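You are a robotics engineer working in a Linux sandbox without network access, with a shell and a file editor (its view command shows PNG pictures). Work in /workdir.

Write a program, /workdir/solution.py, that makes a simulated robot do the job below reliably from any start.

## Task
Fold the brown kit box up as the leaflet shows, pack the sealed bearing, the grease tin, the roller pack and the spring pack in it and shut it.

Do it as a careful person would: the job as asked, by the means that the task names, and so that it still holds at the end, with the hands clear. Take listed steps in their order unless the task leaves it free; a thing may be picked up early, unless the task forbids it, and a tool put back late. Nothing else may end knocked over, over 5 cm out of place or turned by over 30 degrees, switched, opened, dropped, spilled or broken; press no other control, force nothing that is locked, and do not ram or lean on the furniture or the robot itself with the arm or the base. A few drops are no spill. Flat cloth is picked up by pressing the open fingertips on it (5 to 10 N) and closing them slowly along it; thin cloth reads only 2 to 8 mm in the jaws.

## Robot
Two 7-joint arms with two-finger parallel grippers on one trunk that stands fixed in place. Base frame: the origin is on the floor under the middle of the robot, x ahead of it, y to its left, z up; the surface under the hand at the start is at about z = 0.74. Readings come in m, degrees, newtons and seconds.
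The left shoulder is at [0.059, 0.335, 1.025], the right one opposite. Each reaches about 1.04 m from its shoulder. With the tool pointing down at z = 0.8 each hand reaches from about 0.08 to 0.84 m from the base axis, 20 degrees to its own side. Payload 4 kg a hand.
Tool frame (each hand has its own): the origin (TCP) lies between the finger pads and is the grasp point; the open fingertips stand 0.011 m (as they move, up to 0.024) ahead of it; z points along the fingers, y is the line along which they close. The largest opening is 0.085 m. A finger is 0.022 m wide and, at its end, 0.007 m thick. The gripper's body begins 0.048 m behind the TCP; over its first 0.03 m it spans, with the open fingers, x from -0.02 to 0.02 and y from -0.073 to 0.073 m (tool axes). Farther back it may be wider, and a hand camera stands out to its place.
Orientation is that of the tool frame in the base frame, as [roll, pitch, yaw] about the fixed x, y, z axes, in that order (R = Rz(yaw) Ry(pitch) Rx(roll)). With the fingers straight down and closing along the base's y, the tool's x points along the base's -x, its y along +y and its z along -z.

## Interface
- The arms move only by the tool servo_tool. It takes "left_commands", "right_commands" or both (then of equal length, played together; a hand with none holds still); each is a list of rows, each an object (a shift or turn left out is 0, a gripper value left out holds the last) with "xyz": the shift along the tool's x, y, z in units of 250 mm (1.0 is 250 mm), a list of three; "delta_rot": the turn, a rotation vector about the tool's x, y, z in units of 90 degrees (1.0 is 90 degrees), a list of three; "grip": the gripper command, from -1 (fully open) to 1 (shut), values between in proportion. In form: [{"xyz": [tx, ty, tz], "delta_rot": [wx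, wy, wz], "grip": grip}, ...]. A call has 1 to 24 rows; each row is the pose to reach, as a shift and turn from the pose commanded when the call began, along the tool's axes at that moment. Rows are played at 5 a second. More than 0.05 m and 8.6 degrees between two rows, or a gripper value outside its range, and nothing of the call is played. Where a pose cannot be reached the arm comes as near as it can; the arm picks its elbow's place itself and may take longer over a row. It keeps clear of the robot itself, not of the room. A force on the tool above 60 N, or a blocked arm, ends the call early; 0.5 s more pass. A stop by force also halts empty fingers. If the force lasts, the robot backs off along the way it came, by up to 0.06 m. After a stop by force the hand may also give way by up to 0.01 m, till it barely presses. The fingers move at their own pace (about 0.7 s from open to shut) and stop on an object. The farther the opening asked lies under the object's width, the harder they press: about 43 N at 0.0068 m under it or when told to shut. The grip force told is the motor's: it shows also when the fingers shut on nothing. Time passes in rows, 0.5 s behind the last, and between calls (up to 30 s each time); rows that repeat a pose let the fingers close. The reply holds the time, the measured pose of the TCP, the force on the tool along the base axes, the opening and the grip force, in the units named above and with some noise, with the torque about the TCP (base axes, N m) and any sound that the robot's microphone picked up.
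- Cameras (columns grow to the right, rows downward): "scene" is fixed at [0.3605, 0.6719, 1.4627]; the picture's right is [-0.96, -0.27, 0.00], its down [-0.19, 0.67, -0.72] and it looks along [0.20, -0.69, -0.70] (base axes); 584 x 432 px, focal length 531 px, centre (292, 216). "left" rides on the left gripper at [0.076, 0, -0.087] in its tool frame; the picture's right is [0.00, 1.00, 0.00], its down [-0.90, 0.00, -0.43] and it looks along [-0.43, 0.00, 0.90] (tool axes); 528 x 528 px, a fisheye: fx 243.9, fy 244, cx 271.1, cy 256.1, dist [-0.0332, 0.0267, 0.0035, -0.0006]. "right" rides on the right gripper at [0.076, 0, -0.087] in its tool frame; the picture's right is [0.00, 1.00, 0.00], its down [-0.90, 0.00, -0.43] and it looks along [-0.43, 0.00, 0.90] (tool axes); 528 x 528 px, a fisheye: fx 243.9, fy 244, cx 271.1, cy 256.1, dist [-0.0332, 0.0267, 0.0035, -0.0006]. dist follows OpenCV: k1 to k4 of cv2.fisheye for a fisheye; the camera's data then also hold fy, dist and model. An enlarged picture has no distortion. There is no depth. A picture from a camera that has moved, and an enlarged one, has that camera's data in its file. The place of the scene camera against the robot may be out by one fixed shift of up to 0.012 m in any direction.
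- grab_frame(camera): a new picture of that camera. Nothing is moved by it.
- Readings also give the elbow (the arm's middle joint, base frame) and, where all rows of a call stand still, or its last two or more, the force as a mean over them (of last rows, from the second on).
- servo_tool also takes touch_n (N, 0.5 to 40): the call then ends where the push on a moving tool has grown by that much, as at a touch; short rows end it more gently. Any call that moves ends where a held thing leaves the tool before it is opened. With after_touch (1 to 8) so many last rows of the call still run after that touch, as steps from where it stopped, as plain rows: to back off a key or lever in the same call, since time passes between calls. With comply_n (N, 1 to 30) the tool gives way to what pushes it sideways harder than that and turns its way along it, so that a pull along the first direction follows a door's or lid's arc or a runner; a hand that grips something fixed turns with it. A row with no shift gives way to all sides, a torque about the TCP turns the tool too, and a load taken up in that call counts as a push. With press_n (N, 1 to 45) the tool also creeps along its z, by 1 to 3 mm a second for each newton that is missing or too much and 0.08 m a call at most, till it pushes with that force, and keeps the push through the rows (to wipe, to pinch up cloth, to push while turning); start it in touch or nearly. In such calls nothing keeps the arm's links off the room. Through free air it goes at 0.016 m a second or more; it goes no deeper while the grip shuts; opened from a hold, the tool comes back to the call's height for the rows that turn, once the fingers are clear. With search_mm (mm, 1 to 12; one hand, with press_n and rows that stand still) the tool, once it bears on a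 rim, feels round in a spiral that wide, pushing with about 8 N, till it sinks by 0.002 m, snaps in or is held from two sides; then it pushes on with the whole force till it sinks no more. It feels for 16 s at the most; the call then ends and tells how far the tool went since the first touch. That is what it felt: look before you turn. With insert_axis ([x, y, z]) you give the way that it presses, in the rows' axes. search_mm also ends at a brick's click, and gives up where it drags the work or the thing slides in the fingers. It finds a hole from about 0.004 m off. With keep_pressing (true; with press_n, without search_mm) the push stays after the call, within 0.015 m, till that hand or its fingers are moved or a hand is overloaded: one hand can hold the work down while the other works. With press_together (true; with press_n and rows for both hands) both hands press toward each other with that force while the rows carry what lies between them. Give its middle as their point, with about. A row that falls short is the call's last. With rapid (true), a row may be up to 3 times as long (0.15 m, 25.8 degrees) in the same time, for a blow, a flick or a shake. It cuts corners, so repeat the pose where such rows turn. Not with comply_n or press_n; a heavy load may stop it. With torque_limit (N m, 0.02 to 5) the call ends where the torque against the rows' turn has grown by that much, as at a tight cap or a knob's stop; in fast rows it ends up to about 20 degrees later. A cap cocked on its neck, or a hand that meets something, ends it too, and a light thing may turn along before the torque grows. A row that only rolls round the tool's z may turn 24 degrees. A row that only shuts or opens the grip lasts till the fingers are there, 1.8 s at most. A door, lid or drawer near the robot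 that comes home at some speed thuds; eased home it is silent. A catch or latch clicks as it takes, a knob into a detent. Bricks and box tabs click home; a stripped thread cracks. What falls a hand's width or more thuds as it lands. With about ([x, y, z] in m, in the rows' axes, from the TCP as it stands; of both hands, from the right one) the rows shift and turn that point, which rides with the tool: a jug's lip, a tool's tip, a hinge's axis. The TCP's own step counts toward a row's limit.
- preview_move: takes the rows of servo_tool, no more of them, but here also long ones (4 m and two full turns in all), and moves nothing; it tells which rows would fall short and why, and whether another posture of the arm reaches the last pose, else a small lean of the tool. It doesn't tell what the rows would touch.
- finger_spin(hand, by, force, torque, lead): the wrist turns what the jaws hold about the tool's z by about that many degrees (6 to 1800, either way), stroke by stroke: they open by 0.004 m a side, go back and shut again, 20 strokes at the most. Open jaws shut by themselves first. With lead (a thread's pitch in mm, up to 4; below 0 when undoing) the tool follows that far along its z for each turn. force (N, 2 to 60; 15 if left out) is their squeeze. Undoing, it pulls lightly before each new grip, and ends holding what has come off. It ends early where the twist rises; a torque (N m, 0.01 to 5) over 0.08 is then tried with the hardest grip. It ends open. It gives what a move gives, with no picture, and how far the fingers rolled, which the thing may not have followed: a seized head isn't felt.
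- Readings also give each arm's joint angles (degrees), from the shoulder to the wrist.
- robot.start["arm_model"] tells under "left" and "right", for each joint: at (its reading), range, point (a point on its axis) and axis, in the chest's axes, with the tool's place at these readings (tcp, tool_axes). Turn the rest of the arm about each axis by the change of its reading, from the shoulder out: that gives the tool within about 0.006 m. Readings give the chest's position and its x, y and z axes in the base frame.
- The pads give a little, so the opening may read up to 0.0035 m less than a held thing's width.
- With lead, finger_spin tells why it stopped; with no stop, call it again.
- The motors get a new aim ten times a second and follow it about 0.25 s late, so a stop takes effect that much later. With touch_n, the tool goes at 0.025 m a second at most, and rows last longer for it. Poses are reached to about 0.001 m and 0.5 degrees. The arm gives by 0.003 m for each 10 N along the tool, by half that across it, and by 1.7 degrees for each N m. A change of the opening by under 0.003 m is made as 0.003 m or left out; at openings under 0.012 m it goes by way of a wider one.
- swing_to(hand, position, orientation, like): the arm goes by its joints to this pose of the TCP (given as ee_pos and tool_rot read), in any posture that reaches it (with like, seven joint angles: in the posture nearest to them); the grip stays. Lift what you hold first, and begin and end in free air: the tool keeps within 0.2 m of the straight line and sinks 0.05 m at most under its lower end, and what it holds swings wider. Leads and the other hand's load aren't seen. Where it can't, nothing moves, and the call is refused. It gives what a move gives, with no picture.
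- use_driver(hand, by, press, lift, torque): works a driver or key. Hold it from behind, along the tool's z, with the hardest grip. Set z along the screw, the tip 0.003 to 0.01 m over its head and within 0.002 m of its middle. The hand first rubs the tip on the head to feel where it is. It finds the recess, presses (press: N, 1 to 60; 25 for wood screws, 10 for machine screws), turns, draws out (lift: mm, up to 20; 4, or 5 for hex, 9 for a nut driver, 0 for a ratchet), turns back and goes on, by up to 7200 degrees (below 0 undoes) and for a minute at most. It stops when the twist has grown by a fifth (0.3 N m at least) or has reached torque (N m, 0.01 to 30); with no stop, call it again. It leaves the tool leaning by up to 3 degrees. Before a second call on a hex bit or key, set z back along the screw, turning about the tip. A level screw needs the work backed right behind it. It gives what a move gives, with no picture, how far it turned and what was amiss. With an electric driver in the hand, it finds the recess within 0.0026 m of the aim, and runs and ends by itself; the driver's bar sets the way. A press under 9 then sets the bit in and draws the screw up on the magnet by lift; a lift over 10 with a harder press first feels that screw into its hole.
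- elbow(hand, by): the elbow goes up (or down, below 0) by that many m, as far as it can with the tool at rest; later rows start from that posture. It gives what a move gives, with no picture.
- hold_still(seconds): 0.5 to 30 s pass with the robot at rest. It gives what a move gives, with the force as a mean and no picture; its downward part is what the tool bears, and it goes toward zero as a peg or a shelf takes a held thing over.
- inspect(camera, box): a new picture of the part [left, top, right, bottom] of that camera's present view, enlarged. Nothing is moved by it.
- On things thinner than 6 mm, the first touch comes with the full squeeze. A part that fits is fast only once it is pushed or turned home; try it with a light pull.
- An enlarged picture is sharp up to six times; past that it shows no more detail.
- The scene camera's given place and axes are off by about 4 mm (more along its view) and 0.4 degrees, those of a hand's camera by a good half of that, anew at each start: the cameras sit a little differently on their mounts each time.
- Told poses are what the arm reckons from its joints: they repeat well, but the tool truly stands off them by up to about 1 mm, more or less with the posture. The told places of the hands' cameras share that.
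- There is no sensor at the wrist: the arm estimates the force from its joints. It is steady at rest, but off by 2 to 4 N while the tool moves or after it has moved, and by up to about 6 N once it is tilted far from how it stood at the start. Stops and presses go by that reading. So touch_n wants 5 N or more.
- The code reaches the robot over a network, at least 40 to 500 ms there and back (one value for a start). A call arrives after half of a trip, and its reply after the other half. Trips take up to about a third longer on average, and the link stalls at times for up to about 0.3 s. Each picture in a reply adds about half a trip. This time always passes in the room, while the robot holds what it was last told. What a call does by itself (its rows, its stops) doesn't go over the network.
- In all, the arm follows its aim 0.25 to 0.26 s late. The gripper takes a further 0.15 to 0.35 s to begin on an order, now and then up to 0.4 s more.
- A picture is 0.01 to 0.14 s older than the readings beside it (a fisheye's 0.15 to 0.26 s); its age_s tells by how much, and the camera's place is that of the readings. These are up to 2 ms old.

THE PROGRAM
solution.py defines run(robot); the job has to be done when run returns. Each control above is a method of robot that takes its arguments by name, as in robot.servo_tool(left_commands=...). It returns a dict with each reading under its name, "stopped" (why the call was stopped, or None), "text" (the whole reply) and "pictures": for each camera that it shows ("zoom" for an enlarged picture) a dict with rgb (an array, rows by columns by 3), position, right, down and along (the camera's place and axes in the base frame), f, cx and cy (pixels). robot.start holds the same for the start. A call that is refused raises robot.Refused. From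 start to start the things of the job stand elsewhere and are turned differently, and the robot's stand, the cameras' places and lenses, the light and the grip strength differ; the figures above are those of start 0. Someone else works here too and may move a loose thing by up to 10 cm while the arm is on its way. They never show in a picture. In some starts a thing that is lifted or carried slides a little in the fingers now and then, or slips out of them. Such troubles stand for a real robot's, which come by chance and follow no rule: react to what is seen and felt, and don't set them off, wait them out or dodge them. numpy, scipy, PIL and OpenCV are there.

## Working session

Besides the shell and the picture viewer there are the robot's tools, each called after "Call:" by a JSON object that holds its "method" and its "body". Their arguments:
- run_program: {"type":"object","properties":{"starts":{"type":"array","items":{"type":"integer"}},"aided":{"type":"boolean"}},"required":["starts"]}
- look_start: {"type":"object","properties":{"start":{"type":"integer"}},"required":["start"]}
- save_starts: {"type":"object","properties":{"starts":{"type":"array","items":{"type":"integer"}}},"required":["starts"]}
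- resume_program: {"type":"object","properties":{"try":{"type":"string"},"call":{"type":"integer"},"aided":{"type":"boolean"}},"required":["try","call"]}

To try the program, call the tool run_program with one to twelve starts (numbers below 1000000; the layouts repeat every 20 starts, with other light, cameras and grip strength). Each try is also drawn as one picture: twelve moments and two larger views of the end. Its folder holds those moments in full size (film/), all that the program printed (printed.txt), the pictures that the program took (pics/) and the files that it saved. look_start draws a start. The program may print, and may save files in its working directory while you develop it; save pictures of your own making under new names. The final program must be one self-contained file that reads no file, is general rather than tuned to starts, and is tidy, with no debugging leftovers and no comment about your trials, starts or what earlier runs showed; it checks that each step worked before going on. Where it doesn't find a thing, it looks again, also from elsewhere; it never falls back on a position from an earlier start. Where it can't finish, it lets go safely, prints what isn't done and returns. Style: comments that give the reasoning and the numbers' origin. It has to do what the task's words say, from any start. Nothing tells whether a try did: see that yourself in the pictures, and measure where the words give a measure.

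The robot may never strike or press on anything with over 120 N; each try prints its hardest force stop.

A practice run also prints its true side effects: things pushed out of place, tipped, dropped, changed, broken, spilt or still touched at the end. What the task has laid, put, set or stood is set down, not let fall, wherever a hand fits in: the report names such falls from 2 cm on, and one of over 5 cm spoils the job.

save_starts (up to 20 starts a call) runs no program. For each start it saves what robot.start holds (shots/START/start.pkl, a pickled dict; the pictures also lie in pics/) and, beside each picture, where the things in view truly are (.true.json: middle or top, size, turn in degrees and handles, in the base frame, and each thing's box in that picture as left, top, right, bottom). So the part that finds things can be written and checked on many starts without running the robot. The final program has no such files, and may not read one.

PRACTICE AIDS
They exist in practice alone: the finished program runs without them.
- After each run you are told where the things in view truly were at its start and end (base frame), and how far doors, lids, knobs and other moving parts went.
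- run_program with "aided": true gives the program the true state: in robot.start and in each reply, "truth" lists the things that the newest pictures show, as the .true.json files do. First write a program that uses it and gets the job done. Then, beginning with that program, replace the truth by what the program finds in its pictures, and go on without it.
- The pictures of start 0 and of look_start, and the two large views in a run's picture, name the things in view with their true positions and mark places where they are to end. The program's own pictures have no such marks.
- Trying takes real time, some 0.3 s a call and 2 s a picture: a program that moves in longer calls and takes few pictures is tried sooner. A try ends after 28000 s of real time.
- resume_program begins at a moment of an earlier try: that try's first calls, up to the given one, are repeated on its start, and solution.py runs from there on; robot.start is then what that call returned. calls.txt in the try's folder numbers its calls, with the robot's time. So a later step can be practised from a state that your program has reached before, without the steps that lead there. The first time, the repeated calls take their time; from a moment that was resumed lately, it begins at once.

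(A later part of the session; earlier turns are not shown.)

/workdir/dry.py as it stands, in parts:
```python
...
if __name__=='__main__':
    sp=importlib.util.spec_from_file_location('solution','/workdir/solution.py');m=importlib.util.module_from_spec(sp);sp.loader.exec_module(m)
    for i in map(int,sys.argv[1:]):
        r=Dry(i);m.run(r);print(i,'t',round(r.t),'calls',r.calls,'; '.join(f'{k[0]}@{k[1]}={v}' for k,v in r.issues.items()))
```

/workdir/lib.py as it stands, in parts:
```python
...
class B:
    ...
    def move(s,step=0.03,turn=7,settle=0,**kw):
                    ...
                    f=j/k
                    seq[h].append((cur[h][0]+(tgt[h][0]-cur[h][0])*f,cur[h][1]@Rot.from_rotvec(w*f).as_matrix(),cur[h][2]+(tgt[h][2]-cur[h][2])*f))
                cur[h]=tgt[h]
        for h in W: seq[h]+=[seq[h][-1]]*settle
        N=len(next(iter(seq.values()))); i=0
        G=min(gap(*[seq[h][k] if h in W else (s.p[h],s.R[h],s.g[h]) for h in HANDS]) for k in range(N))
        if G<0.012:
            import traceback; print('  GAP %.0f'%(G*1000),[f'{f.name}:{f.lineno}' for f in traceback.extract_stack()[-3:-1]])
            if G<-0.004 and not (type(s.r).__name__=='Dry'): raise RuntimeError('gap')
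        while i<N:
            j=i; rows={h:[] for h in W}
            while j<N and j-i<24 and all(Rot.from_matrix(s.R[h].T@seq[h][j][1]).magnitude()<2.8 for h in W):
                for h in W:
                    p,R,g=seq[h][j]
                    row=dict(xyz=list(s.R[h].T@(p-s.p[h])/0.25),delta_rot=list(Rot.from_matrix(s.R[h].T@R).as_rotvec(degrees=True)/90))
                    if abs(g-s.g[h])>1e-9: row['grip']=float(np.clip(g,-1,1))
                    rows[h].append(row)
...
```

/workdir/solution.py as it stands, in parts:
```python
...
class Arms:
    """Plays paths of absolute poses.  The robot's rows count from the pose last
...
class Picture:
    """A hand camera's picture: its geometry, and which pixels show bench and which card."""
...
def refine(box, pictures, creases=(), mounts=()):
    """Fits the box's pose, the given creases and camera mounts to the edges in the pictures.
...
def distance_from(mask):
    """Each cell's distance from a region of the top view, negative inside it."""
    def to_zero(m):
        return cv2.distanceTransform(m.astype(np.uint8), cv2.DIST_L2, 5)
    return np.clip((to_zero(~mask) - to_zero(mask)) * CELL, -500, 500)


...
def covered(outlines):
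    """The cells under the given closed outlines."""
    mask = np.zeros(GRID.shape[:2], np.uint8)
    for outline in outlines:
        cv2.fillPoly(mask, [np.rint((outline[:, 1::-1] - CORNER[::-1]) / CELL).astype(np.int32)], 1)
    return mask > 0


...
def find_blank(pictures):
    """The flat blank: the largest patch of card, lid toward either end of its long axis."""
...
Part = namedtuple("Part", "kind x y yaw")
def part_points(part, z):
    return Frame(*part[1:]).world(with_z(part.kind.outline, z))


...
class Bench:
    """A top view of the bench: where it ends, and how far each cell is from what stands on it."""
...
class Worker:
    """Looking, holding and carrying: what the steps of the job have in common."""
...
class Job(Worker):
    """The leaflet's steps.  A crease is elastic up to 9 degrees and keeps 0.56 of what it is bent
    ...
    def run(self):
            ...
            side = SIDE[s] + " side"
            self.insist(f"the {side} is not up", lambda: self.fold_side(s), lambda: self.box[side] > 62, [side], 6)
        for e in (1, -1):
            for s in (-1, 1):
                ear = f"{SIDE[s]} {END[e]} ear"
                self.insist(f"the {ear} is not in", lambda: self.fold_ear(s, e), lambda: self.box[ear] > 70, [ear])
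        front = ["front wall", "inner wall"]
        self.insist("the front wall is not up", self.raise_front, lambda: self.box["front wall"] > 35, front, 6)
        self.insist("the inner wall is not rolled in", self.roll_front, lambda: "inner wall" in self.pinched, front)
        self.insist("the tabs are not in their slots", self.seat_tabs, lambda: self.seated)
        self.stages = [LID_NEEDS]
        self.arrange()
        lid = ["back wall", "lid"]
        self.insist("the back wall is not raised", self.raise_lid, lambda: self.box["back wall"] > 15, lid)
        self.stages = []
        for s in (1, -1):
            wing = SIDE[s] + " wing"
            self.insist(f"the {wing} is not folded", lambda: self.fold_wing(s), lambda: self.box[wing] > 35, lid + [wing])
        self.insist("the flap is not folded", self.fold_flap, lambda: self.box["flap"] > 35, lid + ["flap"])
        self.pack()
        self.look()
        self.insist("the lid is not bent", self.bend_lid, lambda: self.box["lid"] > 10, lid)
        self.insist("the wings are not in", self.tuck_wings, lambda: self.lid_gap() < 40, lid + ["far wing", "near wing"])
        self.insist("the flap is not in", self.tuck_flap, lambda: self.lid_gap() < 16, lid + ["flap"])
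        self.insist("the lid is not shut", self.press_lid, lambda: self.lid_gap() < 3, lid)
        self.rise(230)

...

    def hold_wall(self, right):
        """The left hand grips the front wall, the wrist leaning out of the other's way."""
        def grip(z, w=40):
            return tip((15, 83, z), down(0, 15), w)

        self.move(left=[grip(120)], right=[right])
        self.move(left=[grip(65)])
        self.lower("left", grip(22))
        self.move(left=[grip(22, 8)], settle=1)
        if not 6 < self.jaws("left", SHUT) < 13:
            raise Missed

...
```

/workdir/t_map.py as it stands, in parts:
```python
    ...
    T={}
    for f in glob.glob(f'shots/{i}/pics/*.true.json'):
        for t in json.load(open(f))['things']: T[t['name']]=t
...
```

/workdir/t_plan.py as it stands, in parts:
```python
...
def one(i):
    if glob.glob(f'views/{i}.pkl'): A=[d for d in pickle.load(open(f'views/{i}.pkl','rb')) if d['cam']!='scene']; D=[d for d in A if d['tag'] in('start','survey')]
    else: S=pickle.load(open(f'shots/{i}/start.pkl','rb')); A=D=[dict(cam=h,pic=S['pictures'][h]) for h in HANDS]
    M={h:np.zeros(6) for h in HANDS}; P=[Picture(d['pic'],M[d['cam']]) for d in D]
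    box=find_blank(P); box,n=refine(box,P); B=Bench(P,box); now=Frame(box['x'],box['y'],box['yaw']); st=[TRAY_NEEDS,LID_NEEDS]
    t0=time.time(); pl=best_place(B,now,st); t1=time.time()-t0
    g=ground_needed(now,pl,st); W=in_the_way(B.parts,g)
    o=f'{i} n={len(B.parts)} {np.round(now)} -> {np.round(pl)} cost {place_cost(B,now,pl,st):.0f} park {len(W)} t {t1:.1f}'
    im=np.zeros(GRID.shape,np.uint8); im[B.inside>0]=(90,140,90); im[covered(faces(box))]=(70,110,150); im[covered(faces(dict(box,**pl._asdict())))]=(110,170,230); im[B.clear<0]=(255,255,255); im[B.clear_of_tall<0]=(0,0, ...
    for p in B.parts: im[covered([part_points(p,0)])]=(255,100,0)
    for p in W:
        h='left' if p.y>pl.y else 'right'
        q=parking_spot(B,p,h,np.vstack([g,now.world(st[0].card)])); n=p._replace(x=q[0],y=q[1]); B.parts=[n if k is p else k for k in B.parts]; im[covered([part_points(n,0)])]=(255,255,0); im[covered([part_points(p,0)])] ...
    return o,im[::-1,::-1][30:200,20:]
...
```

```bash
        axes = down(0, 0, -30)
        self.move(left=[left], right=[tip((0, -125, self.free_height()), axes)])
        self.move(right=[tip((0, -120, 70), axes)])
        self.lower("right", tip((0, -110, 36), axes))
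        self.move(right=[tip((0, -95, 36), axes)], step=8)

    def tuck_flap(self):
        """An open finger's pad folds the flap in behind the front wall as it draws the lid down."""
        def pad(gap, fold, off=0.0):    # on the flap's outer face, 28 mm from its crease
            a = gap - fold
            return tip(on_lid(89, 91 - gap, 163) + 28 * np.array([0, cos(a), sin(a)])
                       + (1.5 + off) * np.array([0, -sin(a), cos(a)]), down(0, 0, 15), OPEN, -1)

        gap, fold = self.lid_gap(), self.box["flap"]
        self.back_up(pad(gap, fold, 60))
        self.move(left=[pad(gap, fold, 30), pad(gap, fold, 2)], step=15)
        self.move(left=[pad(*stop) for stop in (
            (30, 65), (30, 80), (29, 92), (25, 102), (19, 106), (14, 105), (11, 103))], step=6, settle=1)
        self.move(left=[pad(11, 103, 10), pad(14, 103, 12)], right=[shifted(self.pose("right"), -20 * Y)], step=6)
        self.box.update({"back wall": 89.0, "lid": 80.0, "flap": 90.0})

    def press_lid(self):
        axes = down(0, 0, 15)
        self.back_up(tip((0, 60, 125), axes))
        self.move(left=[tip((0, 60, 85), axes)])
        self.move(left=[tip((0, 60, 50), axes)], step=4, settle=3)
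        self.move(left=[tip((0, 60, 80), axes)], right=[shifted(self.pose("right"), -20 * Y)], step=8)
        self.box.update({"back wall": 90.0, "lid": 90.0})


def run(robot):
    job = Job(robot)
    try:
        job.run()
        print("The box is folded, packed and shut.")
    except (Trouble, robot.Refused) as trouble:
        print("Not done:", trouble)
        try:
            job.let_go()
            job.rise(230)
        except (Trouble, robot.Refused) as further:
            print("The hands could not be taken clear:", further)
E
cat > dev.py <<'E'


# ================= development hooks =================
import sys as _sys, pickle as _pickle, traceback as _tb, time as _time
_LOG=open('log.txt','w')
def _log(*a): print(*a,file=_LOG,flush=True)
_SHORT={'left side':'far side','right side':'near side','left front ear':'far front ear','right front ear':'near front ear','left back ear':'far back ear','right back ear':'near back ear','lid flap':'flap','left lid wing':'far wing','right lid wing':'near wing'}
_AB={'far side':'Fs','near side':'Ns','far front ear':'Ff','near front ear':'Nf','far back ear':'Fb','near back ear':'Nb','front wall':'F','wall top':'T','inner wall':'I','back wall':'B','lid':'L','flap':'P','far wing':'Fw','near wing':'Nw'}
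_T={}; _LAST={}; _DATA=[]; _J=[]
def _where():
    return '/'.join(f'{f.name}' for f in _tb.extract_stack()[:-2] if f.name not in('run','<lambda>','insist','<module>','_mv','move','_run','<genexpr>','<listcomp>') and f.filename==_where.__code__.co_filename)
class _Robot:
    def __init__(s,r): s.r=r; s.start=r.start; s.Refused=r.Refused; s.n=0
    def __getattr__(s,k):
        def f(**kw):
            r=getattr(s.r,k)(**kw); s.n+=1
            t=r.get('truth')
            if k=='grab_frame' and t:
                for x in (t if isinstance(t,list) else t['things']):
                    n=x['name'].replace('brown kit box ',''); n=_SHORT.get(n,n); o=_T.get(n)
                    if o and 'now' not in x and np.hypot(*(np.array(o['centre'][:2])-x['centre'][:2]))>.012: _log('   moved',n,o['centre'],'->',x['centre'],'tilt',x.get('tilt'))
                    _T[n]=x
            return r
        return f
def _true():
    b=_T.get('brown kit box')
    if not b: return None
    yaw=(b['yaw']%360)-180
    if 'back wall' in _T: a=-np.array(_T['back wall']['axis']); yaw=(yaw+np.degrees(np.arctan2(a[1],a[0])))/2
    return dict(x=b['centre'][0]*1000,y=b['centre'][1]*1000,yaw=yaw,**{k:_T[k]['now'] for k in CREASES if k in _T})
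_track=track
def track(box,pictures,moved=()):
    t0=_time.process_time(); r=_track(box,pictures,moved); t=_true(); j=_J[0]
    _DATA.append(dict(box=dict(box),moved=list(moved),true=t,where=_where(),pics=[(dict(p.data,rgb=cv2.imencode('.png',p.data['rgb'])[1]),p.mount.copy()) for p in pictures]))
    o=f"#{len(_DATA)-1} c{j.robot.n} t{j.arms.reply['clock']:.0f} {_where()} "
    if r is None: o+='LOST '; r0=box
    else: r0=r
    o+=f"({r0['x']:.0f},{r0['y']:.0f},{r0['yaw']:.0f}) "
    if t:
        o+=f"err({r0['x']-t['x']:.1f},{r0['y']-t['y']:.1f},{r0['yaw']-t['yaw']:.1f}) "
        for k in CREASES:
            if k in t and (k in moved or abs(t[k]-_LAST.get(k,(0,0))[0])>4 or abs(r0[k]-_LAST.get(k,(0,0))[1])>4): o+=f"{_AB[k]}={r0[k]:.0f}/{t[k]:.0f} "; _LAST[k]=(t[k],r0[k])
    else: o+=' '.join(f"{_AB[k]}={r0[k]:.0f}" for k in moved)
    _log(o); return r
_move=Arms.move
def _mv(self,frame,step=35.0,step_turn=7.0,**kw):
    paths={h:[frame.world(p) for p in kw[h]] for h in HANDS if h in kw}; rows=self.cut(paths,step,step_turn); g=999
    for k in range(len(next(iter(rows.values())))):
        (a,ra),(b,rb)=[hand_balls(rows[h][k] if h in rows else self.aim[h]) for h in HANDS]
        g=min(g,(np.linalg.norm(a[:,None]-b,axis=2)-ra[:,None]-rb).min())
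    f=[x for x in _tb.extract_stack()[:-1] if x.name not in('move','jaws','lower')][-1]; w=f'{f.name}:{f.lineno}'
    if g<8: _log(f'   GAP {g:.0f} {w}')
    if g<-8: raise Trouble('gap')
    r=_move(self,frame,step,step_turn,**kw); R=self.reply
    extra=[l for l in R['text'].split('\n') if l and not l.startswith(('stops so','left_','right_','chest','clock','left joints','right joints','truth'))]
    F=_J[0].frame if _J[0].box else WORLD
    print(f"c{_J[0].robot.n} {w}",*[f"{h[0]} p{F.local(self.measured(h).p+self.measured(h).R[:,2]*tip_ahead(self.measured(h).w)).round().astype(int)} lag{(F.R.T@self.lag(h)).round(1)} F{(F.R.T@self.force(h)).round().astype(int)} w{self.measured(h).w:.1f}" for h in paths],R['stopped'] or '',*extra,file=_MOVES,flush=True)
    if R['stopped'] and not(kw.get('carrying') and kw.get('touch') and 'left the' not in R['stopped']): _log('   stop',w,R['stopped'][:70])
    for l in extra:
        if not l.startswith('stopped'): _log('   ',w,l[:110])
    return r
Arms.move=_mv
_MOVES=open('moves.txt','w')
_bp=best_place
def best_place(bench,now,stages):
    p=_bp(bench,now,stages); _log('   place',np.round(p),f'cost {place_cost(bench,now,p,stages):.0f}',[(q.kind.name[0],round(q.x),round(q.y)) for q in bench.parts]); return p
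_carry=Worker.carry
def _c(self,part,target,floor=0.0):
    r=_carry(self,part,target,floor); _log('   carry',part.kind.name[0],np.round(part[1:]),'->',np.round(target),r); return r
Worker.carry=_c
_ji=Job.__init__
def _i(self,robot): _ji(self,robot); _J.append(self)
Job.__init__=_i
_run=run
def run(robot):
    try: _run(_Robot(robot))
    except Exception: _log(_tb.format_exc()); print(_tb.format_exc()[-600:])
    _pickle.dump(_DATA,open('looks.pkl','wb'))
E
cat > mk.sh <<'E'
#!/bin/bash
cat p1_core.py p2_see.py p3_bench.py p4_plan.py p5_job.py p6_steps.py "$@" > solution.py; python3 -m py_compile solution.py; python3 -m pyflakes solution.py 2>/dev/null | grep -v redefinition
E
./mk.sh dev.py; python3 t_map.py 1 4 13 18
```

```text
1 [-0.4  0.6 -0. ] 2304 0.000 t 0.3 1.1 2.2  spr:p 4/-1 rol:p 2/-0 gre:r 0 sea:r 1
4 [-0.5  0.5  0.1] 2320 0.000 t 0.3 0.6 1.3  rol:p 1/0 spr:p 4/-2 gre:r 2 sea:r 1
13 [ 0.2  1.  -0.1] 1496 0.001 t 0.4 1.2 0.8  spr:p 4/1 rol:p 2/0 sea:r 1 gre:r 1
18 [-0.3  0.6 -0.2] 1771 0.000 t 0.4 1.1 2.1  spr:p 4/-0 rol:p 4/-1 sea:r 0 gre:r 2
```

Call:
{"method": "run_program", "body": {"starts": [10], "aided": true}}

```text
start 10: the program ran to its end; ended at 22 s after 5 calls; force stops 0; side effects: none; picture: runs/048_start10/film.png
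truly, at the start (base frame, m): brown kit box middle [0.488, 0.03, 0.741], turned -170.0 degrees; sealed bearing middle [0.623, 0.344, 0.749], turned -6.0 degrees; brown kit box inside top [0.489, 0.029, 0.743], turned -170.0 degrees; grease tin middle [0.513, 0.323, 0.75], turned -162.0 degrees; roller pack middle [0.538, -0.351, 0.751], turned 155.0 degrees; spring pack middle [0.738, -0.27, 0.751], turned -7.0 degrees; brown kit box inner wall middle [0.459, 0.194, 0.741], turned to 0.0 degrees (shut 90.0, open 0.0); brown kit box wall top middle [0.464, 0.167, 0.741], turned to -0.0 degrees (shut 90.0, open 0.0); brown kit box front wall middle [0.469, 0.14, 0.741], turned to -0.0 degrees (shut 90.0, open 0.0); brown kit box left front ear middle [0.573, 0.16, 0.741], turned to -0.0 degrees (shut 90.0, open 0.0); brown kit box right front ear middle [0.364, 0.122, 0.741], turned to -0.0 degrees (shut 90.0, open 0.0); brown kit box right back ear middle [0.404, -0.097, 0.741], turned to 0.0 degrees (shut 90.0, open 0.0); brown kit box right lid wing middle [0.433, -0.204, 0.741], turned to 0.0 degrees (shut 90.0, open 0.0); brown kit box back wall middle [0.508, -0.079, 0.741], turned to -0.0 degrees (shut 90.0, open 0.0); brown kit box lid middle [0.527, -0.183, 0.741], turned to 0.0 degrees (shut 90.0, open 0.0); brown kit box left side middle [0.593, 0.049, 0.741], turned to 0.0 degrees (shut 90.0, open 0.0)
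truly, at the end (base frame, m): brown kit box middle [0.488, 0.03, 0.741], turned -170.0 degrees; sealed bearing middle [0.623, 0.344, 0.749], turned -6.0 degrees; brown kit box inside top [0.489, 0.029, 0.743], turned -170.0 degrees; grease tin middle [0.513, 0.323, 0.75], turned -162.0 degrees; roller pack middle [0.538, -0.351, 0.751], turned 155.0 degrees; spring pack middle [0.738, -0.27, 0.751], turned -7.0 degrees; brown kit box inner wall middle [0.459, 0.194, 0.741], turned to 0.0 degrees (shut 90.0, open 0.0); brown kit box right lid wing middle [0.433, -0.204, 0.741], turned to 0.0 degrees (shut 90.0, open 0.0); brown kit box lid middle [0.527, -0.183, 0.741], turned to 0.0 degrees (shut 90.0, open 0.0); brown kit box wall top middle [0.464, 0.167, 0.741], turned to -0.0 degrees (shut 90.0, open 0.0); brown kit box lid flap middle [0.545, -0.283, 0.741], turned to 0.0 degrees (shut 90.0, open 0.0); brown kit box front wall middle [0.469, 0.14, 0.741], turned to -0.0 degrees (shut 90.0, open 0.0); brown kit box left front ear middle [0.573, 0.16, 0.741], turned to -0.0 degrees (shut 90.0, open 0.0); brown kit box left lid wing middle [0.622, -0.17, 0.741], turned to 0.0 degrees (shut 90.0, open 0.0); brown kit box right back ear middle [0.404, -0.097, 0.741], turned to 0.0 degrees (shut 90.0, open 0.0); brown kit box back wall middle [0.508, -0.079, 0.741], turned to -0.0 degrees (shut 90.0, open 0.0)
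truly, parts that move: brown kit box inner wall turns from 90 (shut) to 0 (open) degrees: 0 at the start, 0 to 0 on the way, 0 at the end; brown kit box wall top turns from 90 (shut) to 0 (open) degrees: -0 at the start, -0 to -0 on the way, -0 at the end; brown kit box front wall turns from 90 (shut) to 0 (open) degrees: -0 at the start, -0 to -0 on the way, -0 at the end; brown kit box left front ear turns from 90 (shut) to 0 (open) degrees: -0 at the start, -0 to -0 on the way, -0 at the end; brown kit box right front ear turns from 90 (shut) to 0 (open) degrees: -0 at the start, -0 to -0 on the way, -0 at the end; brown kit box right back ear turns from 90 (shut) to 0 (open) degrees: 0 at the start, 0 to 0 on the way, 0 at the end; brown kit box right lid wing turns from 90 (shut) to 0 (open) degrees: 0 at the start, 0 to 0 on the way, 0 at the end; brown kit box back wall turns from 90 (shut) to 0 (open) degrees: -0 at the start, -0 to -0 on the way, -0 at the end
, 270)
  File "solution.py", line 854, in view_from
    return self.pictures()
           ~~~~~~~~~~~~~^^
  File "solution.py", line 848, in pictures
    return [Picture(self.robot.grab_frame(camera=hand)["pictures"][hand], self.mounts[hand]) for hand in hands]
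                    ~~~~~~~~~~~~~~~~~~~~~^^^^^^^^^^^^^
  File "solution.py", line 1428, in f
    if o and 'now' not in x and np.hypot(*(np.array(o['centre'][:2])-x['centre'][:2]))>.012: _log('   moved',n,o['centre'],'->',x['centre'],'tilt',x.get('tilt'))
                                                    ~^^^^^^^^^^
KeyError: 'centre'
```

```bash
cd /workdir && sed -i "s/if o and 'now' not in x and/if o and 'centre' in x and 'now' not in x and/" dev.py && ./mk.sh dev.py && cat > dry2.py <<'E'
"""kinematic dry run of solution.py (built with dev.py) on the stored layouts"""
import sys,os,glob,pickle,json,traceback,numpy as np,dry
from multiprocessing import Pool
def one(i):
    G={'__name__':'sol'}; src=open('/workdir/solution.py').read().replace("open('log.txt'",f"open('/tmp/log{i}.txt'").replace("open('moves.txt'",f"open('/tmp/moves{i}.txt'").replace("open('looks.pkl'","open('/tmp/looks.pkl'").replace("if g<-8: raise","if 0: raise")
    exec(compile(src,'solution.py','exec'),G); g=type('g',(),G)
    if glob.glob(f'views/{i}.pkl'): D=[d for d in pickle.load(open(f'views/{i}.pkl','rb')) if d['cam']!='scene' and d['tag'] in('start','survey')]
    else: S=pickle.load(open(f'shots/{i}/start.pkl','rb')); D=[dict(cam=h,pic=S['pictures'][h]) for h in g.HANDS]
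    P=[g.Picture(d['pic'],np.zeros(6)) for d in D]; box=g.refine(g.find_blank(P),P)[0]; B=g.Bench(P,box)
    T={}
    for f in glob.glob(f'shots/{i}/pics/*.true.json'):
        for t in json.load(open(f))['things']: T[t['name']]=t
    B.parts=[g.Part(g.PACK if 'pack' in k else g.ROUND,t['centre'][0]*1000,t['centre'][1]*1000,t['yaw']) for k,t in T.items() if k.split()[0] in('sealed','grease','roller','spring')]
    B.clear=np.where(g.distance_from(g.covered([g.part_points(p,0) for p in B.parts]))<45,50,B.clear)
    G.update(find_blank=lambda p:box,refine=lambda b,*a,**k:(b,999),misfit=lambda *a:0,track=lambda b,*a:b,Bench=lambda *a:B,find_parts=lambda *a:B.parts)
    g.Worker.pictures=lambda s,h=None:[]
    c=g.Worker.carry
    def carry(s,part,target,floor=0):
        r=c(s,part,target,floor); B.parts=[p._replace(x=target.x,y=target.y,yaw=target.yaw) if p is part else p for p in B.parts]; return r
    g.Worker.carry=carry
    m=g.Arms.measured
    def measured(s,h):
        p=m(s,h); f=sys._getframe(1); n=f.f_code.co_name
        if n=='jaws': f=f.f_back; n=f.f_code.co_name
        w={'hold_wall':9.5,'fold_wing':3,'fold_flap':3,'roll_front':9}.get(n) or (f.f_locals['part'].kind.width if n=='carry' else p.w)
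        return p._replace(w=w)
    g.Arms.measured=measured
    g.Arms.force=lambda s,h: np.array([0,0,4*max(0,3+11*abs(s.aim[h].R[2,0])+7*abs(s.aim[h].R[2,1])-(s.aim[h].p+s.aim[h].R[:,2]*24)[2])])
    st=g.Job.seat_tabs
    def seat(s): st(s); s.seated=True
    g.Job.seat_tabs=seat
    rf=g.Job.raise_front
    class R(dry.Dry):
        def note(s,kind,val):
            st=[f for f in traceback.extract_stack() if f.filename=='solution.py' and f.name not in('move','_mv','f','lower','jaws','<lambda>')]
            if 'leaflet' in kind or 'bench' in kind: return
            k=(kind,f'{st[-1].name}:{st[-1].lineno}');s.issues[k]=max(s.issues.get(k,-1e9),round(val))
    r=R(i); G['run'](r)
    L=open(f'/tmp/log{i}.txt').read().split('\n')
    return f"{i} t{r.t:.0f} calls {r.calls} "+'; '.join(f'{k[0]}@{k[1]}={v}' for k,v in r.issues.items())+' '.join(sorted({l.strip() for l in L if 'GAP' in l}))
with Pool(2) as p: print('\n'.join(p.map(one,list(map(int,sys.argv[1:])))))
E
OMP_NUM_THREADS=1 python3 dry2.py 4 18
```

```text
python3.13: can't open file '/workdir/dry2.py': [Errno 2] No such file or directory
```

```bash
cd /workdir && echo true >> mk.sh; ls $(ls -td /tmp/bash_jobs.$UID/* | sed -n 2p); grep -l "kinematic dry run of solution" /tmp/bash_jobs.$UID/*/* 2>/dev/null
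```

```text
__pycache__
close_e1.py
col.py
dev.py
dry.py
e1.py
hm.py
lay.py
lib.py
lid.py
mk.sh
mont.py
old
p1_core.py
p2_see.py
p3_bench.py
p4_plan.py
p5_job.py
p6_steps.py
pics
rc.py
rect.py
runs
shots
solution.py
start0
t_cal.py
t_ik.py
t_map.py
t_plan.py
t_survey.py
t_zoom.py
tab.py
tab2.py
top.py
topv.py
tray.py
true_poses.json
views
```

```bash
cd /workdir; cat > dry2.py <<'E'
"""kinematic dry run of solution.py (built with dev.py) on the stored layouts"""
import sys,os,glob,pickle,json,traceback,numpy as np,dry
from multiprocessing import Pool
def one(i):
    G={'__name__':'sol'}; src=open('/workdir/solution.py').read().replace("open('log.txt'",f"open('/tmp/log{i}.txt'").replace("open('moves.txt'",f"open('/tmp/moves{i}.txt'").replace("open('looks.pkl'","open('/tmp/looks.pkl'").replace("if g<-8: raise","if 0: raise")
    exec(compile(src,'solution.py','exec'),G); g=type('g',(),G)
    if glob.glob(f'views/{i}.pkl'): D=[d for d in pickle.load(open(f'views/{i}.pkl','rb')) if d['cam']!='scene' and d['tag'] in('start','survey')]
    else: S=pickle.load(open(f'shots/{i}/start.pkl','rb')); D=[dict(cam=h,pic=S['pictures'][h]) for h in g.HANDS]
    P=[g.Picture(d['pic'],np.zeros(6)) for d in D]; box=g.refine(g.find_blank(P),P)[0]; B=g.Bench(P,box); T={}
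    for f in glob.glob(f'shots/{i}/pics/*.true.json'):
        for t in json.load(open(f))['things']: T[t['name']]=t
    B.parts=[g.Part(g.PACK if 'pack' in k else g.ROUND,t['centre'][0]*1000,t['centre'][1]*1000,t['yaw']) for k,t in T.items() if k.split()[0] in('sealed','grease','roller','spring')]
    near=g.distance_from(g.covered([g.part_points(p,0) for p in B.parts]))<45; B.clear=np.where(near,50,B.clear)
    G.update(find_blank=lambda p:box,refine=lambda b,*a,**k:(b,999),misfit=lambda *a:0,track=lambda b,*a:b,Bench=lambda *a:B,find_parts=lambda *a:B.parts)
    g.Worker.pictures=lambda s,h=None:[]
    c=g.Worker.carry
    def carry(s,part,target,floor=0):
        r=c(s,part,target,floor); B.parts=[p._replace(x=target.x,y=target.y,yaw=target.yaw) if p is part else p for p in B.parts]; return r
    g.Worker.carry=carry; m=g.Arms.measured
    def measured(s,h):
        p=m(s,h); f=sys._getframe(1); n=f.f_code.co_name
        if n=='jaws': f=f.f_back; n=f.f_code.co_name
        return p._replace(w={'hold_wall':9.5,'fold_wing':3,'fold_flap':3,'roll_front':9}.get(n) or (f.f_locals['part'].kind.width if n=='carry' else p.w))
    g.Arms.measured=measured
    g.Arms.force=lambda s,h: np.array([0,0,4*max(0,3+11*abs(s.aim[h].R[2,0])+7*abs(s.aim[h].R[2,1])-(s.aim[h].p+s.aim[h].R[:,2]*24)[2])])
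    st=g.Job.seat_tabs
    def seat(s): st(s); s.seated=True
    g.Job.seat_tabs=seat
    class R(dry.Dry):
        def note(s,kind,val):
            st=[f for f in traceback.extract_stack() if f.filename=='solution.py' and f.name not in('move','_mv','f','lower','jaws','<lambda>')]
            if 'leaflet' in kind or 'bench' in kind: return
            k=(kind,f'{st[-1].name}:{st[-1].lineno}');s.issues[k]=max(s.issues.get(k,-1e9),round(val))
    r=R(i); G['run'](r); L=open(f'/tmp/log{i}.txt').read().split('\n')
    return f"{i} t{r.t:.0f} calls {r.calls} "+'; '.join(f'{k[0]}@{k[1]}={v}' for k,v in r.issues.items())+' '.join(sorted({l.strip() for l in L if 'GAP' in l}))
with Pool(2) as p: print('\n'.join(p.map(one,list(map(int,sys.argv[1:])))))
E
./mk.sh dev.py; OMP_NUM_THREADS=1 python3 dry2.py 4 18 2>&1 | cut -c1-700
```

```text
The box is folded, packed and shut.
The box is folded, packed and shut.
4 t743 calls 384 r limit j4@carry:987=2; r limit j4@carry:989=2; r limit j4@rise:840=6; l limit j4@pinch_ear:1141=0; r limit j4@carry:977=2; r limit j4@carry:978=2; r limit j4@carry:983=1; l limit j4@carry:976=1; l limit j4@carry:977=3; l limit j4@carry:978=3; l limit j4@carry:983=2; r unreached@rise:840=24; r jump@look:895=28
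18 t740 calls 384 l limit j4@travel:962=0; l limit j4@carry:987=2; l limit j4@carry:989=2; l limit j4@rise:840=0; r jump@press:925=25; r limit j4@fold_wing:1277=0; l limit j4@carry:976=0; l limit j4@carry:977=2; l limit j4@carry:978=2; l limit j4@carry:983=1
```

Call:
{"method": "run_program", "body": {"starts": [10], "aided": true}}

```text
start 10: the program ran to its end; ended at 930 s after 582 calls; force stops 0; side effects: none; picture: runs/049_start10/film.png
truly, at the start (base frame, m): brown kit box middle [0.488, 0.03, 0.741], turned -170.0 degrees; sealed bearing middle [0.623, 0.344, 0.749], turned -6.0 degrees; brown kit box inside top [0.489, 0.029, 0.743], turned -170.0 degrees; grease tin middle [0.513, 0.323, 0.75], turned -162.0 degrees; roller pack middle [0.538, -0.351, 0.751], turned 155.0 degrees; spring pack middle [0.738, -0.27, 0.751], turned -7.0 degrees; brown kit box inner wall middle [0.459, 0.194, 0.741], turned to 0.0 degrees (shut 90.0, open 0.0); brown kit box wall top middle [0.464, 0.167, 0.741], turned to -0.0 degrees (shut 90.0, open 0.0); brown kit box front wall middle [0.469, 0.14, 0.741], turned to -0.0 degrees (shut 90.0, open 0.0); brown kit box left front ear middle [0.573, 0.16, 0.741], turned to -0.0 degrees (shut 90.0, open 0.0); brown kit box right front ear middle [0.364, 0.122, 0.741], turned to -0.0 degrees (shut 90.0, open 0.0); brown kit box right back ear middle [0.404, -0.097, 0.741], turned to 0.0 degrees (shut 90.0, open 0.0); brown kit box right lid wing middle [0.433, -0.204, 0.741], turned to 0.0 degrees (shut 90.0, open 0.0); brown kit box back wall middle [0.508, -0.079, 0.741], turned to -0.0 degrees (shut 90.0, open 0.0); brown kit box lid middle [0.527, -0.183, 0.741], turned to 0.0 degrees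 (shut 90.0, open 0.0); brown kit box left side middle [0.593, 0.049, 0.741], turned to 0.0 degrees (shut 90.0, open 0.0)
truly, at the end (base frame, m): brown kit box middle [0.489, 0.031, 0.742], turned -170.0 degrees; sealed bearing middle [0.623, 0.344, 0.749], turned -6.0 degrees; brown kit box inside top [0.49, 0.029, 0.743], turned -170.0 degrees; grease tin middle [0.513, 0.323, 0.75], turned -162.0 degrees; roller pack middle [0.722, -0.348, 0.751], turned 156.0 degrees; spring pack middle [0.738, -0.27, 0.751], turned -7.0 degrees; brown kit box wall top middle [0.466, 0.168, 0.742], turned to -0.0 degrees (shut 90.0, open 0.0); brown kit box right back ear middle [0.404, -0.097, 0.742], turned to 0.0 degrees (shut 90.0, open 0.0); brown kit box front wall middle [0.47, 0.14, 0.742], turned to 0.0 degrees (shut 90.0, open 0.0); brown kit box inner wall middle [0.461, 0.195, 0.742], turned to -0.0 degrees (shut 90.0, open 0.0); brown kit box right front ear middle [0.366, 0.123, 0.742], turned to 0.0 degrees (shut 90.0, open 0.0); brown kit box back wall middle [0.508, -0.079, 0.741], turned to -0.0 degrees (shut 90.0, open 0.0); brown kit box right lid wing middle [0.432, -0.203, 0.742], turned to 0.1 degrees (shut 90.0, open 0.0); brown kit box lid middle [0.526, -0.183, 0.741], turned to 0.0 degrees (shut 90.0, open 0.0); brown kit box left front ear middle [0.575, 0.159, 0.742], turned to 0.0 degrees (shut 90.0, open 0.0); brown kit box right side middle [0.385, 0.013, 0.742], turned to 0.0 degrees (shut 90.0, open 0.0)
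truly, parts that move: brown kit box inner wall turns from 90 (shut) to 0 (open) degrees: 0 at the start, 0 to 0 on the way, -0 at the end; brown kit box wall top turns from 90 (shut) to 0 (open) degrees: -0 at the start, -0 to -0 on the way, -0 at the end; brown kit box front wall turns from 90 (shut) to 0 (open) degrees: -0 at the start, -0 to -0 on the way, 0 at the end; brown kit box left front ear turns from 90 (shut) to 0 (open) degrees: -0 at the start, -0 to -0 on the way, 0 at the end; brown kit box right front ear turns from 90 (shut) to 0 (open) degrees: -0 at the start, -0 to -0 on the way, 0 at the end; brown kit box right back ear turns from 90 (shut) to 0 (open) degrees: 0 at the start, 0 to 0 on the way, 0 at the end; brown kit box right lid wing turns from 90 (shut) to 0 (open) degrees: 0 at the start, 0 to 0.1 on the way, 0.1 at the end; brown kit box back wall turns from 90 (shut) to 0 (open) degrees: -0 at the start, -0 to -0 on the way, -0 at the end
Not done: no room was found to work on the box
```

```bash
cd /workdir; cat $(ls -d runs/* | tail -1)/log.txt | cut -c1-170
```

```text
#0 c21 t40 arrange/survey (488,32,10) err(-0.1,1.6,-0.2) 
   place [496.  32.   4.] cost 218 [('p', 536, -350), ('p', 735, -270), ('r', 512, 324), ('r', 622, 342)]
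   moved yellow lead [0.572, -0.402, 0.743] -> [0.572, -0.448, 0.743] tilt None
   moved yellow plug [0.419, -0.402, 0.747] -> [0.419, -0.448, 0.747] tilt 90
   moved yellow lead [0.572, -0.448, 0.743] -> [0.572, -0.494, 0.743] tilt None
   moved yellow plug [0.419, -0.448, 0.747] -> [0.419, -0.494, 0.747] tilt 90
   moved yellow plug [0.419, -0.494, 0.747] -> [0.725, -0.402, 0.747] tilt 90
   carry p [ 536. -350.  -24.] -> [ 720. -348.  -24.] True
   moved roller pack [0.538, -0.351, 0.751] -> [0.722, -0.348, 0.751] tilt 0
#1 c39 t77 arrange/survey (488,32,10) err(-0.3,1.7,-0.2) 
   place [496.  32.   4.] cost 98 [('p', 734, -269), ('p', 719, -346), ('r', 513, 324), ('r', 622, 342)]
#2 c57 t109 arrange/look (487,32,10) err(-0.9,1.8,-0.2) 
#3 c75 t136 arrange/look (487,32,10) err(-0.9,1.8,-0.2) 
#4 c93 t164 arrange/look (487,32,10) err(-1.0,1.8,-0.2) 
#5 c100 t171 arrange/survey (488,32,10) err(-0.3,1.8,-0.2) 
   place [496.  32.   4.] cost 98 [('p', 733, -268), ('p', 718, -346), ('r', 513, 324), ('r', 622, 343)]
#6 c118 t205 arrange/look (487,32,10) err(-0.8,1.9,-0.3) 
#7 c136 t232 arrange/look (487,32,10) err(-1.8,1.7,-0.3) 
#8 c154 t260 arrange/look (487,32,10) err(-1.7,1.8,-0.3) 
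#9 c161 t266 arrange/survey (488,32,10) err(-1.2,1.7,-0.3) 
   place [492.  32.   4.] cost 94 [('p', 734, -268), ('p', 719, -346), ('r', 513, 324), ('r', 622, 342)]
#10 c179 t298 arrange/look (487,32,10) err(-1.6,1.7,-0.3) 
#11 c197 t325 arrange/look (487,32,10) err(-1.6,1.5,-0.3) 
#12 c215 t353 arrange/look (487,32,10) err(-1.7,1.6,-0.0) 
#13 c222 t360 arrange/survey (488,32,10) err(-1.1,1.7,-0.0) 
   place [492.  32.   4.] cost 94 [('p', 734, -269), ('p', 719, -346), ('r', 512, 324), ('r', 622, 342)]
#14 c240 t391 arrange/look (487,32,10) err(-1.6,1.9,-0.1) 
#15 c258 t419 arrange/look (487,32,10) err(-1.6,1.8,-0.1) 
#16 c276 t446 arrange/look (487,32,10) err(-1.6,1.8,-0.1) 
#17 c283 t453 arrange/survey (488,32,10) err(-0.9,1.8,-0.1) 
   place [492.  32.   4.] cost 94 [('p', 735, -268), ('p', 718, -346), ('r', 512, 324), ('r', 622, 342)]
#18 c301 t488 arrange/look (487,32,10) err(-1.6,1.8,-0.1) 
#19 c319 t516 arrange/look (487,32,10) err(-1.6,1.9,-0.1) 
#20 c337 t543 arrange/look (488,32,10) err(-1.4,0.8,-0.1) 
#21 c344 t550 arrange/survey (488,32,10) err(-0.9,1.0,-0.1) 
   place [492.  32.   4.] cost 93 [('p', 734, -269), ('p', 719, -346), ('r', 512, 324), ('r', 622, 343)]
#22 c362 t583 arrange/look (488,32,10) err(-1.4,0.9,-0.2) 
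#23 c380 t612 arrange/look (488,32,10) err(-1.4,0.9,-0.2) 
#24 c398 t640 arrange/look (488,32,10) err(-1.4,0.9,-0.2) 
#25 c405 t647 arrange/survey (488,32,10) err(-0.8,0.9,-0.1) 
   place [492.  32.   4.] cost 93 [('p', 734, -268), ('p', 718, -346), ('r', 512, 324), ('r', 622, 343)]
#26 c423 t679 arrange/look (487,32,10) err(-1.5,1.0,-0.2) 
#27 c441 t707 arrange/look (488,32,10) err(-1.2,0.9,-0.2) 
#28 c459 t735 arrange/look (488,32,10) err(-1.3,0.8,-0.2) 
#29 c466 t742 arrange/survey (488,32,10) err(-0.6,1.0,-0.1) 
   place [492.  32.   4.] cost 93 [('p', 735, -269), ('p', 718, -346), ('r', 512, 324), ('r', 622, 343)]
#30 c484 t776 arrange/look (488,32,10) err(-1.1,1.1,-0.2) 
#31 c502 t805 arrange/look (488,32,10) err(-1.0,0.8,-0.2) 
#32 c520 t833 arrange/look (488,32,10) err(-1.1,1.0,-0.2) 
#33 c527 t840 arrange/survey (489,32,10) err(-0.5,1.0,-0.2) 
   place [496.  32.   0.] cost 96 [('p', 733, -268), ('p', 719, -346), ('r', 512, 324), ('r', 622, 342)]
#34 c545 t872 arrange/look (488,32,10) err(-1.1,1.0,-0.3) 
#35 c563 t901 arrange/look (488,32,10) err(-0.9,1.1,-0.3) 
#36 c581 t928 arrange/look (488,32,10) err(-1.2,0.9,-0.3) 
```

```bash
cd /workdir; grep -A11 -m1 "drag" runs/049*/moves.txt | cut -c1-150; grep -A4 "drag" runs/049*/moves.txt | sed -n 7,10p | cut -c1-150; python3 -c "
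import json;print(json.load(open('true_poses.json'))[10])"; grep -h "hold\|press" runs/02[0-8]*/printed.txt | head -8 | cut -c1-120
```

```text
c40 drag:1004 l p[-20  35 111] lag[ 0.1 -0.2  0.6] F[2 0 1] w0.0 r p[ -40 -155  110] lag[ 0.3  0.3 -0. ] F[0 0 1] w0.0 
c41 press:925 l p[-20  35  66] lag[-0.1 -0.1  1. ] F[ 3 -1  0] w0.0 
c42 press:926 l p[-20  35  10] lag[-0.  -0.2  0.8] F[0 2 0] w0.0 
c43 press:927 l p[-20  35   9] lag[ 0.3 -0.1 -0. ] F[ 1  1 -1] w0.0 
c44 press:929 l p[-19  35   3] lag[0.7 0.3 2. ] F[1 3 6] w0.0 
c45 press:932 l p[-19  35   3] lag[ 0.6 -0.5  3.4] F[0 3 7] w0.0 
c46 press:932 l p[-19  35   3] lag[ 0.8 -1.4  3.8] F[1 2 8] w0.0 
c47 press:925 r p[ -40 -155   65] lag[-0.2 -0.4 -0.3] F[0 1 1] w0.0 
c48 press:926 r p[ -40 -155    9] lag[ 0.2 -0.2 -0.3] F[1 1 2] w0.0 
c49 press:927 r p[ -39 -155   10] lag[ 0.5 -0.   0.6] F[1 1 2] w0.0 
c50 press:929 r p[ -39 -155    3] lag[0.5 0.3 2.1] F[0 1 5] w0.0 
c51 press:932 r p[ -39 -155    3] lag[0.8 0.5 5.1] F[ 0  0 12] w0.0 
c53 drag:1008 l p[-10  36   3] lag[-1.9 -1.3  3.9] F[-6 -1  7] w0.0 r p[ -45 -153    3] lag[ 3.8 -1.1  4.4] F[ 4 -1  6] w0.0 
c54 rise:840 l p[-21  37 110] lag[-0.4  0.2  0.4] F[0 1 0] w0.0 r p[ -41 -156  111] lag[ 0.3 -0.1  0.6] F[ 0  2 -1] w0.0 
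c55 look:895 l p[-60 130 175] lag[-0.2  0.4  0.3] F[1 0 0] w85.0 r p[ -59 -150  175] lag[0.7 0.1 0.3] F[0 0 0] w85.0 
c58 drag:1004 l p[-19  34 110] lag[ 0.7 -0.7 -0.4] F[ 2 -1 -1] w0.0 r p[ -39 -155  110] lag[ 0.9  0.  -0.1] F[0 1 1] w0.0 
[0.48825948772594635, 0.03024697974542586, 10.122426301925541]
hold t=222.8 right err [1.3 0.  2.4] rot 0.3 F [-0.3, 1.7, 9.8] w 73.7
press t=171.5 right err [ 2.4  4.5 12.6] rot 1.1 F [0.9, 3.5, 21.8] w 0.0
hold t=215.1 right err [0.7 0.7 4.7] rot 0.4 F [0.3, 0.4, 10.1] w 75.2
press t=170.7 right err [ 2.7  4.7 13.6] rot 1.0 F [-1.4, 2.4, 23.7] w 0.0
hold t=209.8 right err [2.  0.6 4.2] rot 0.7 F [-0.6, 0.6, 9.2] w 74.4
hold t=211.6 right err [0.6 0.3 1. ] rot 0.3 F [-0.8, 0.3, 10.5] w 75.2
```

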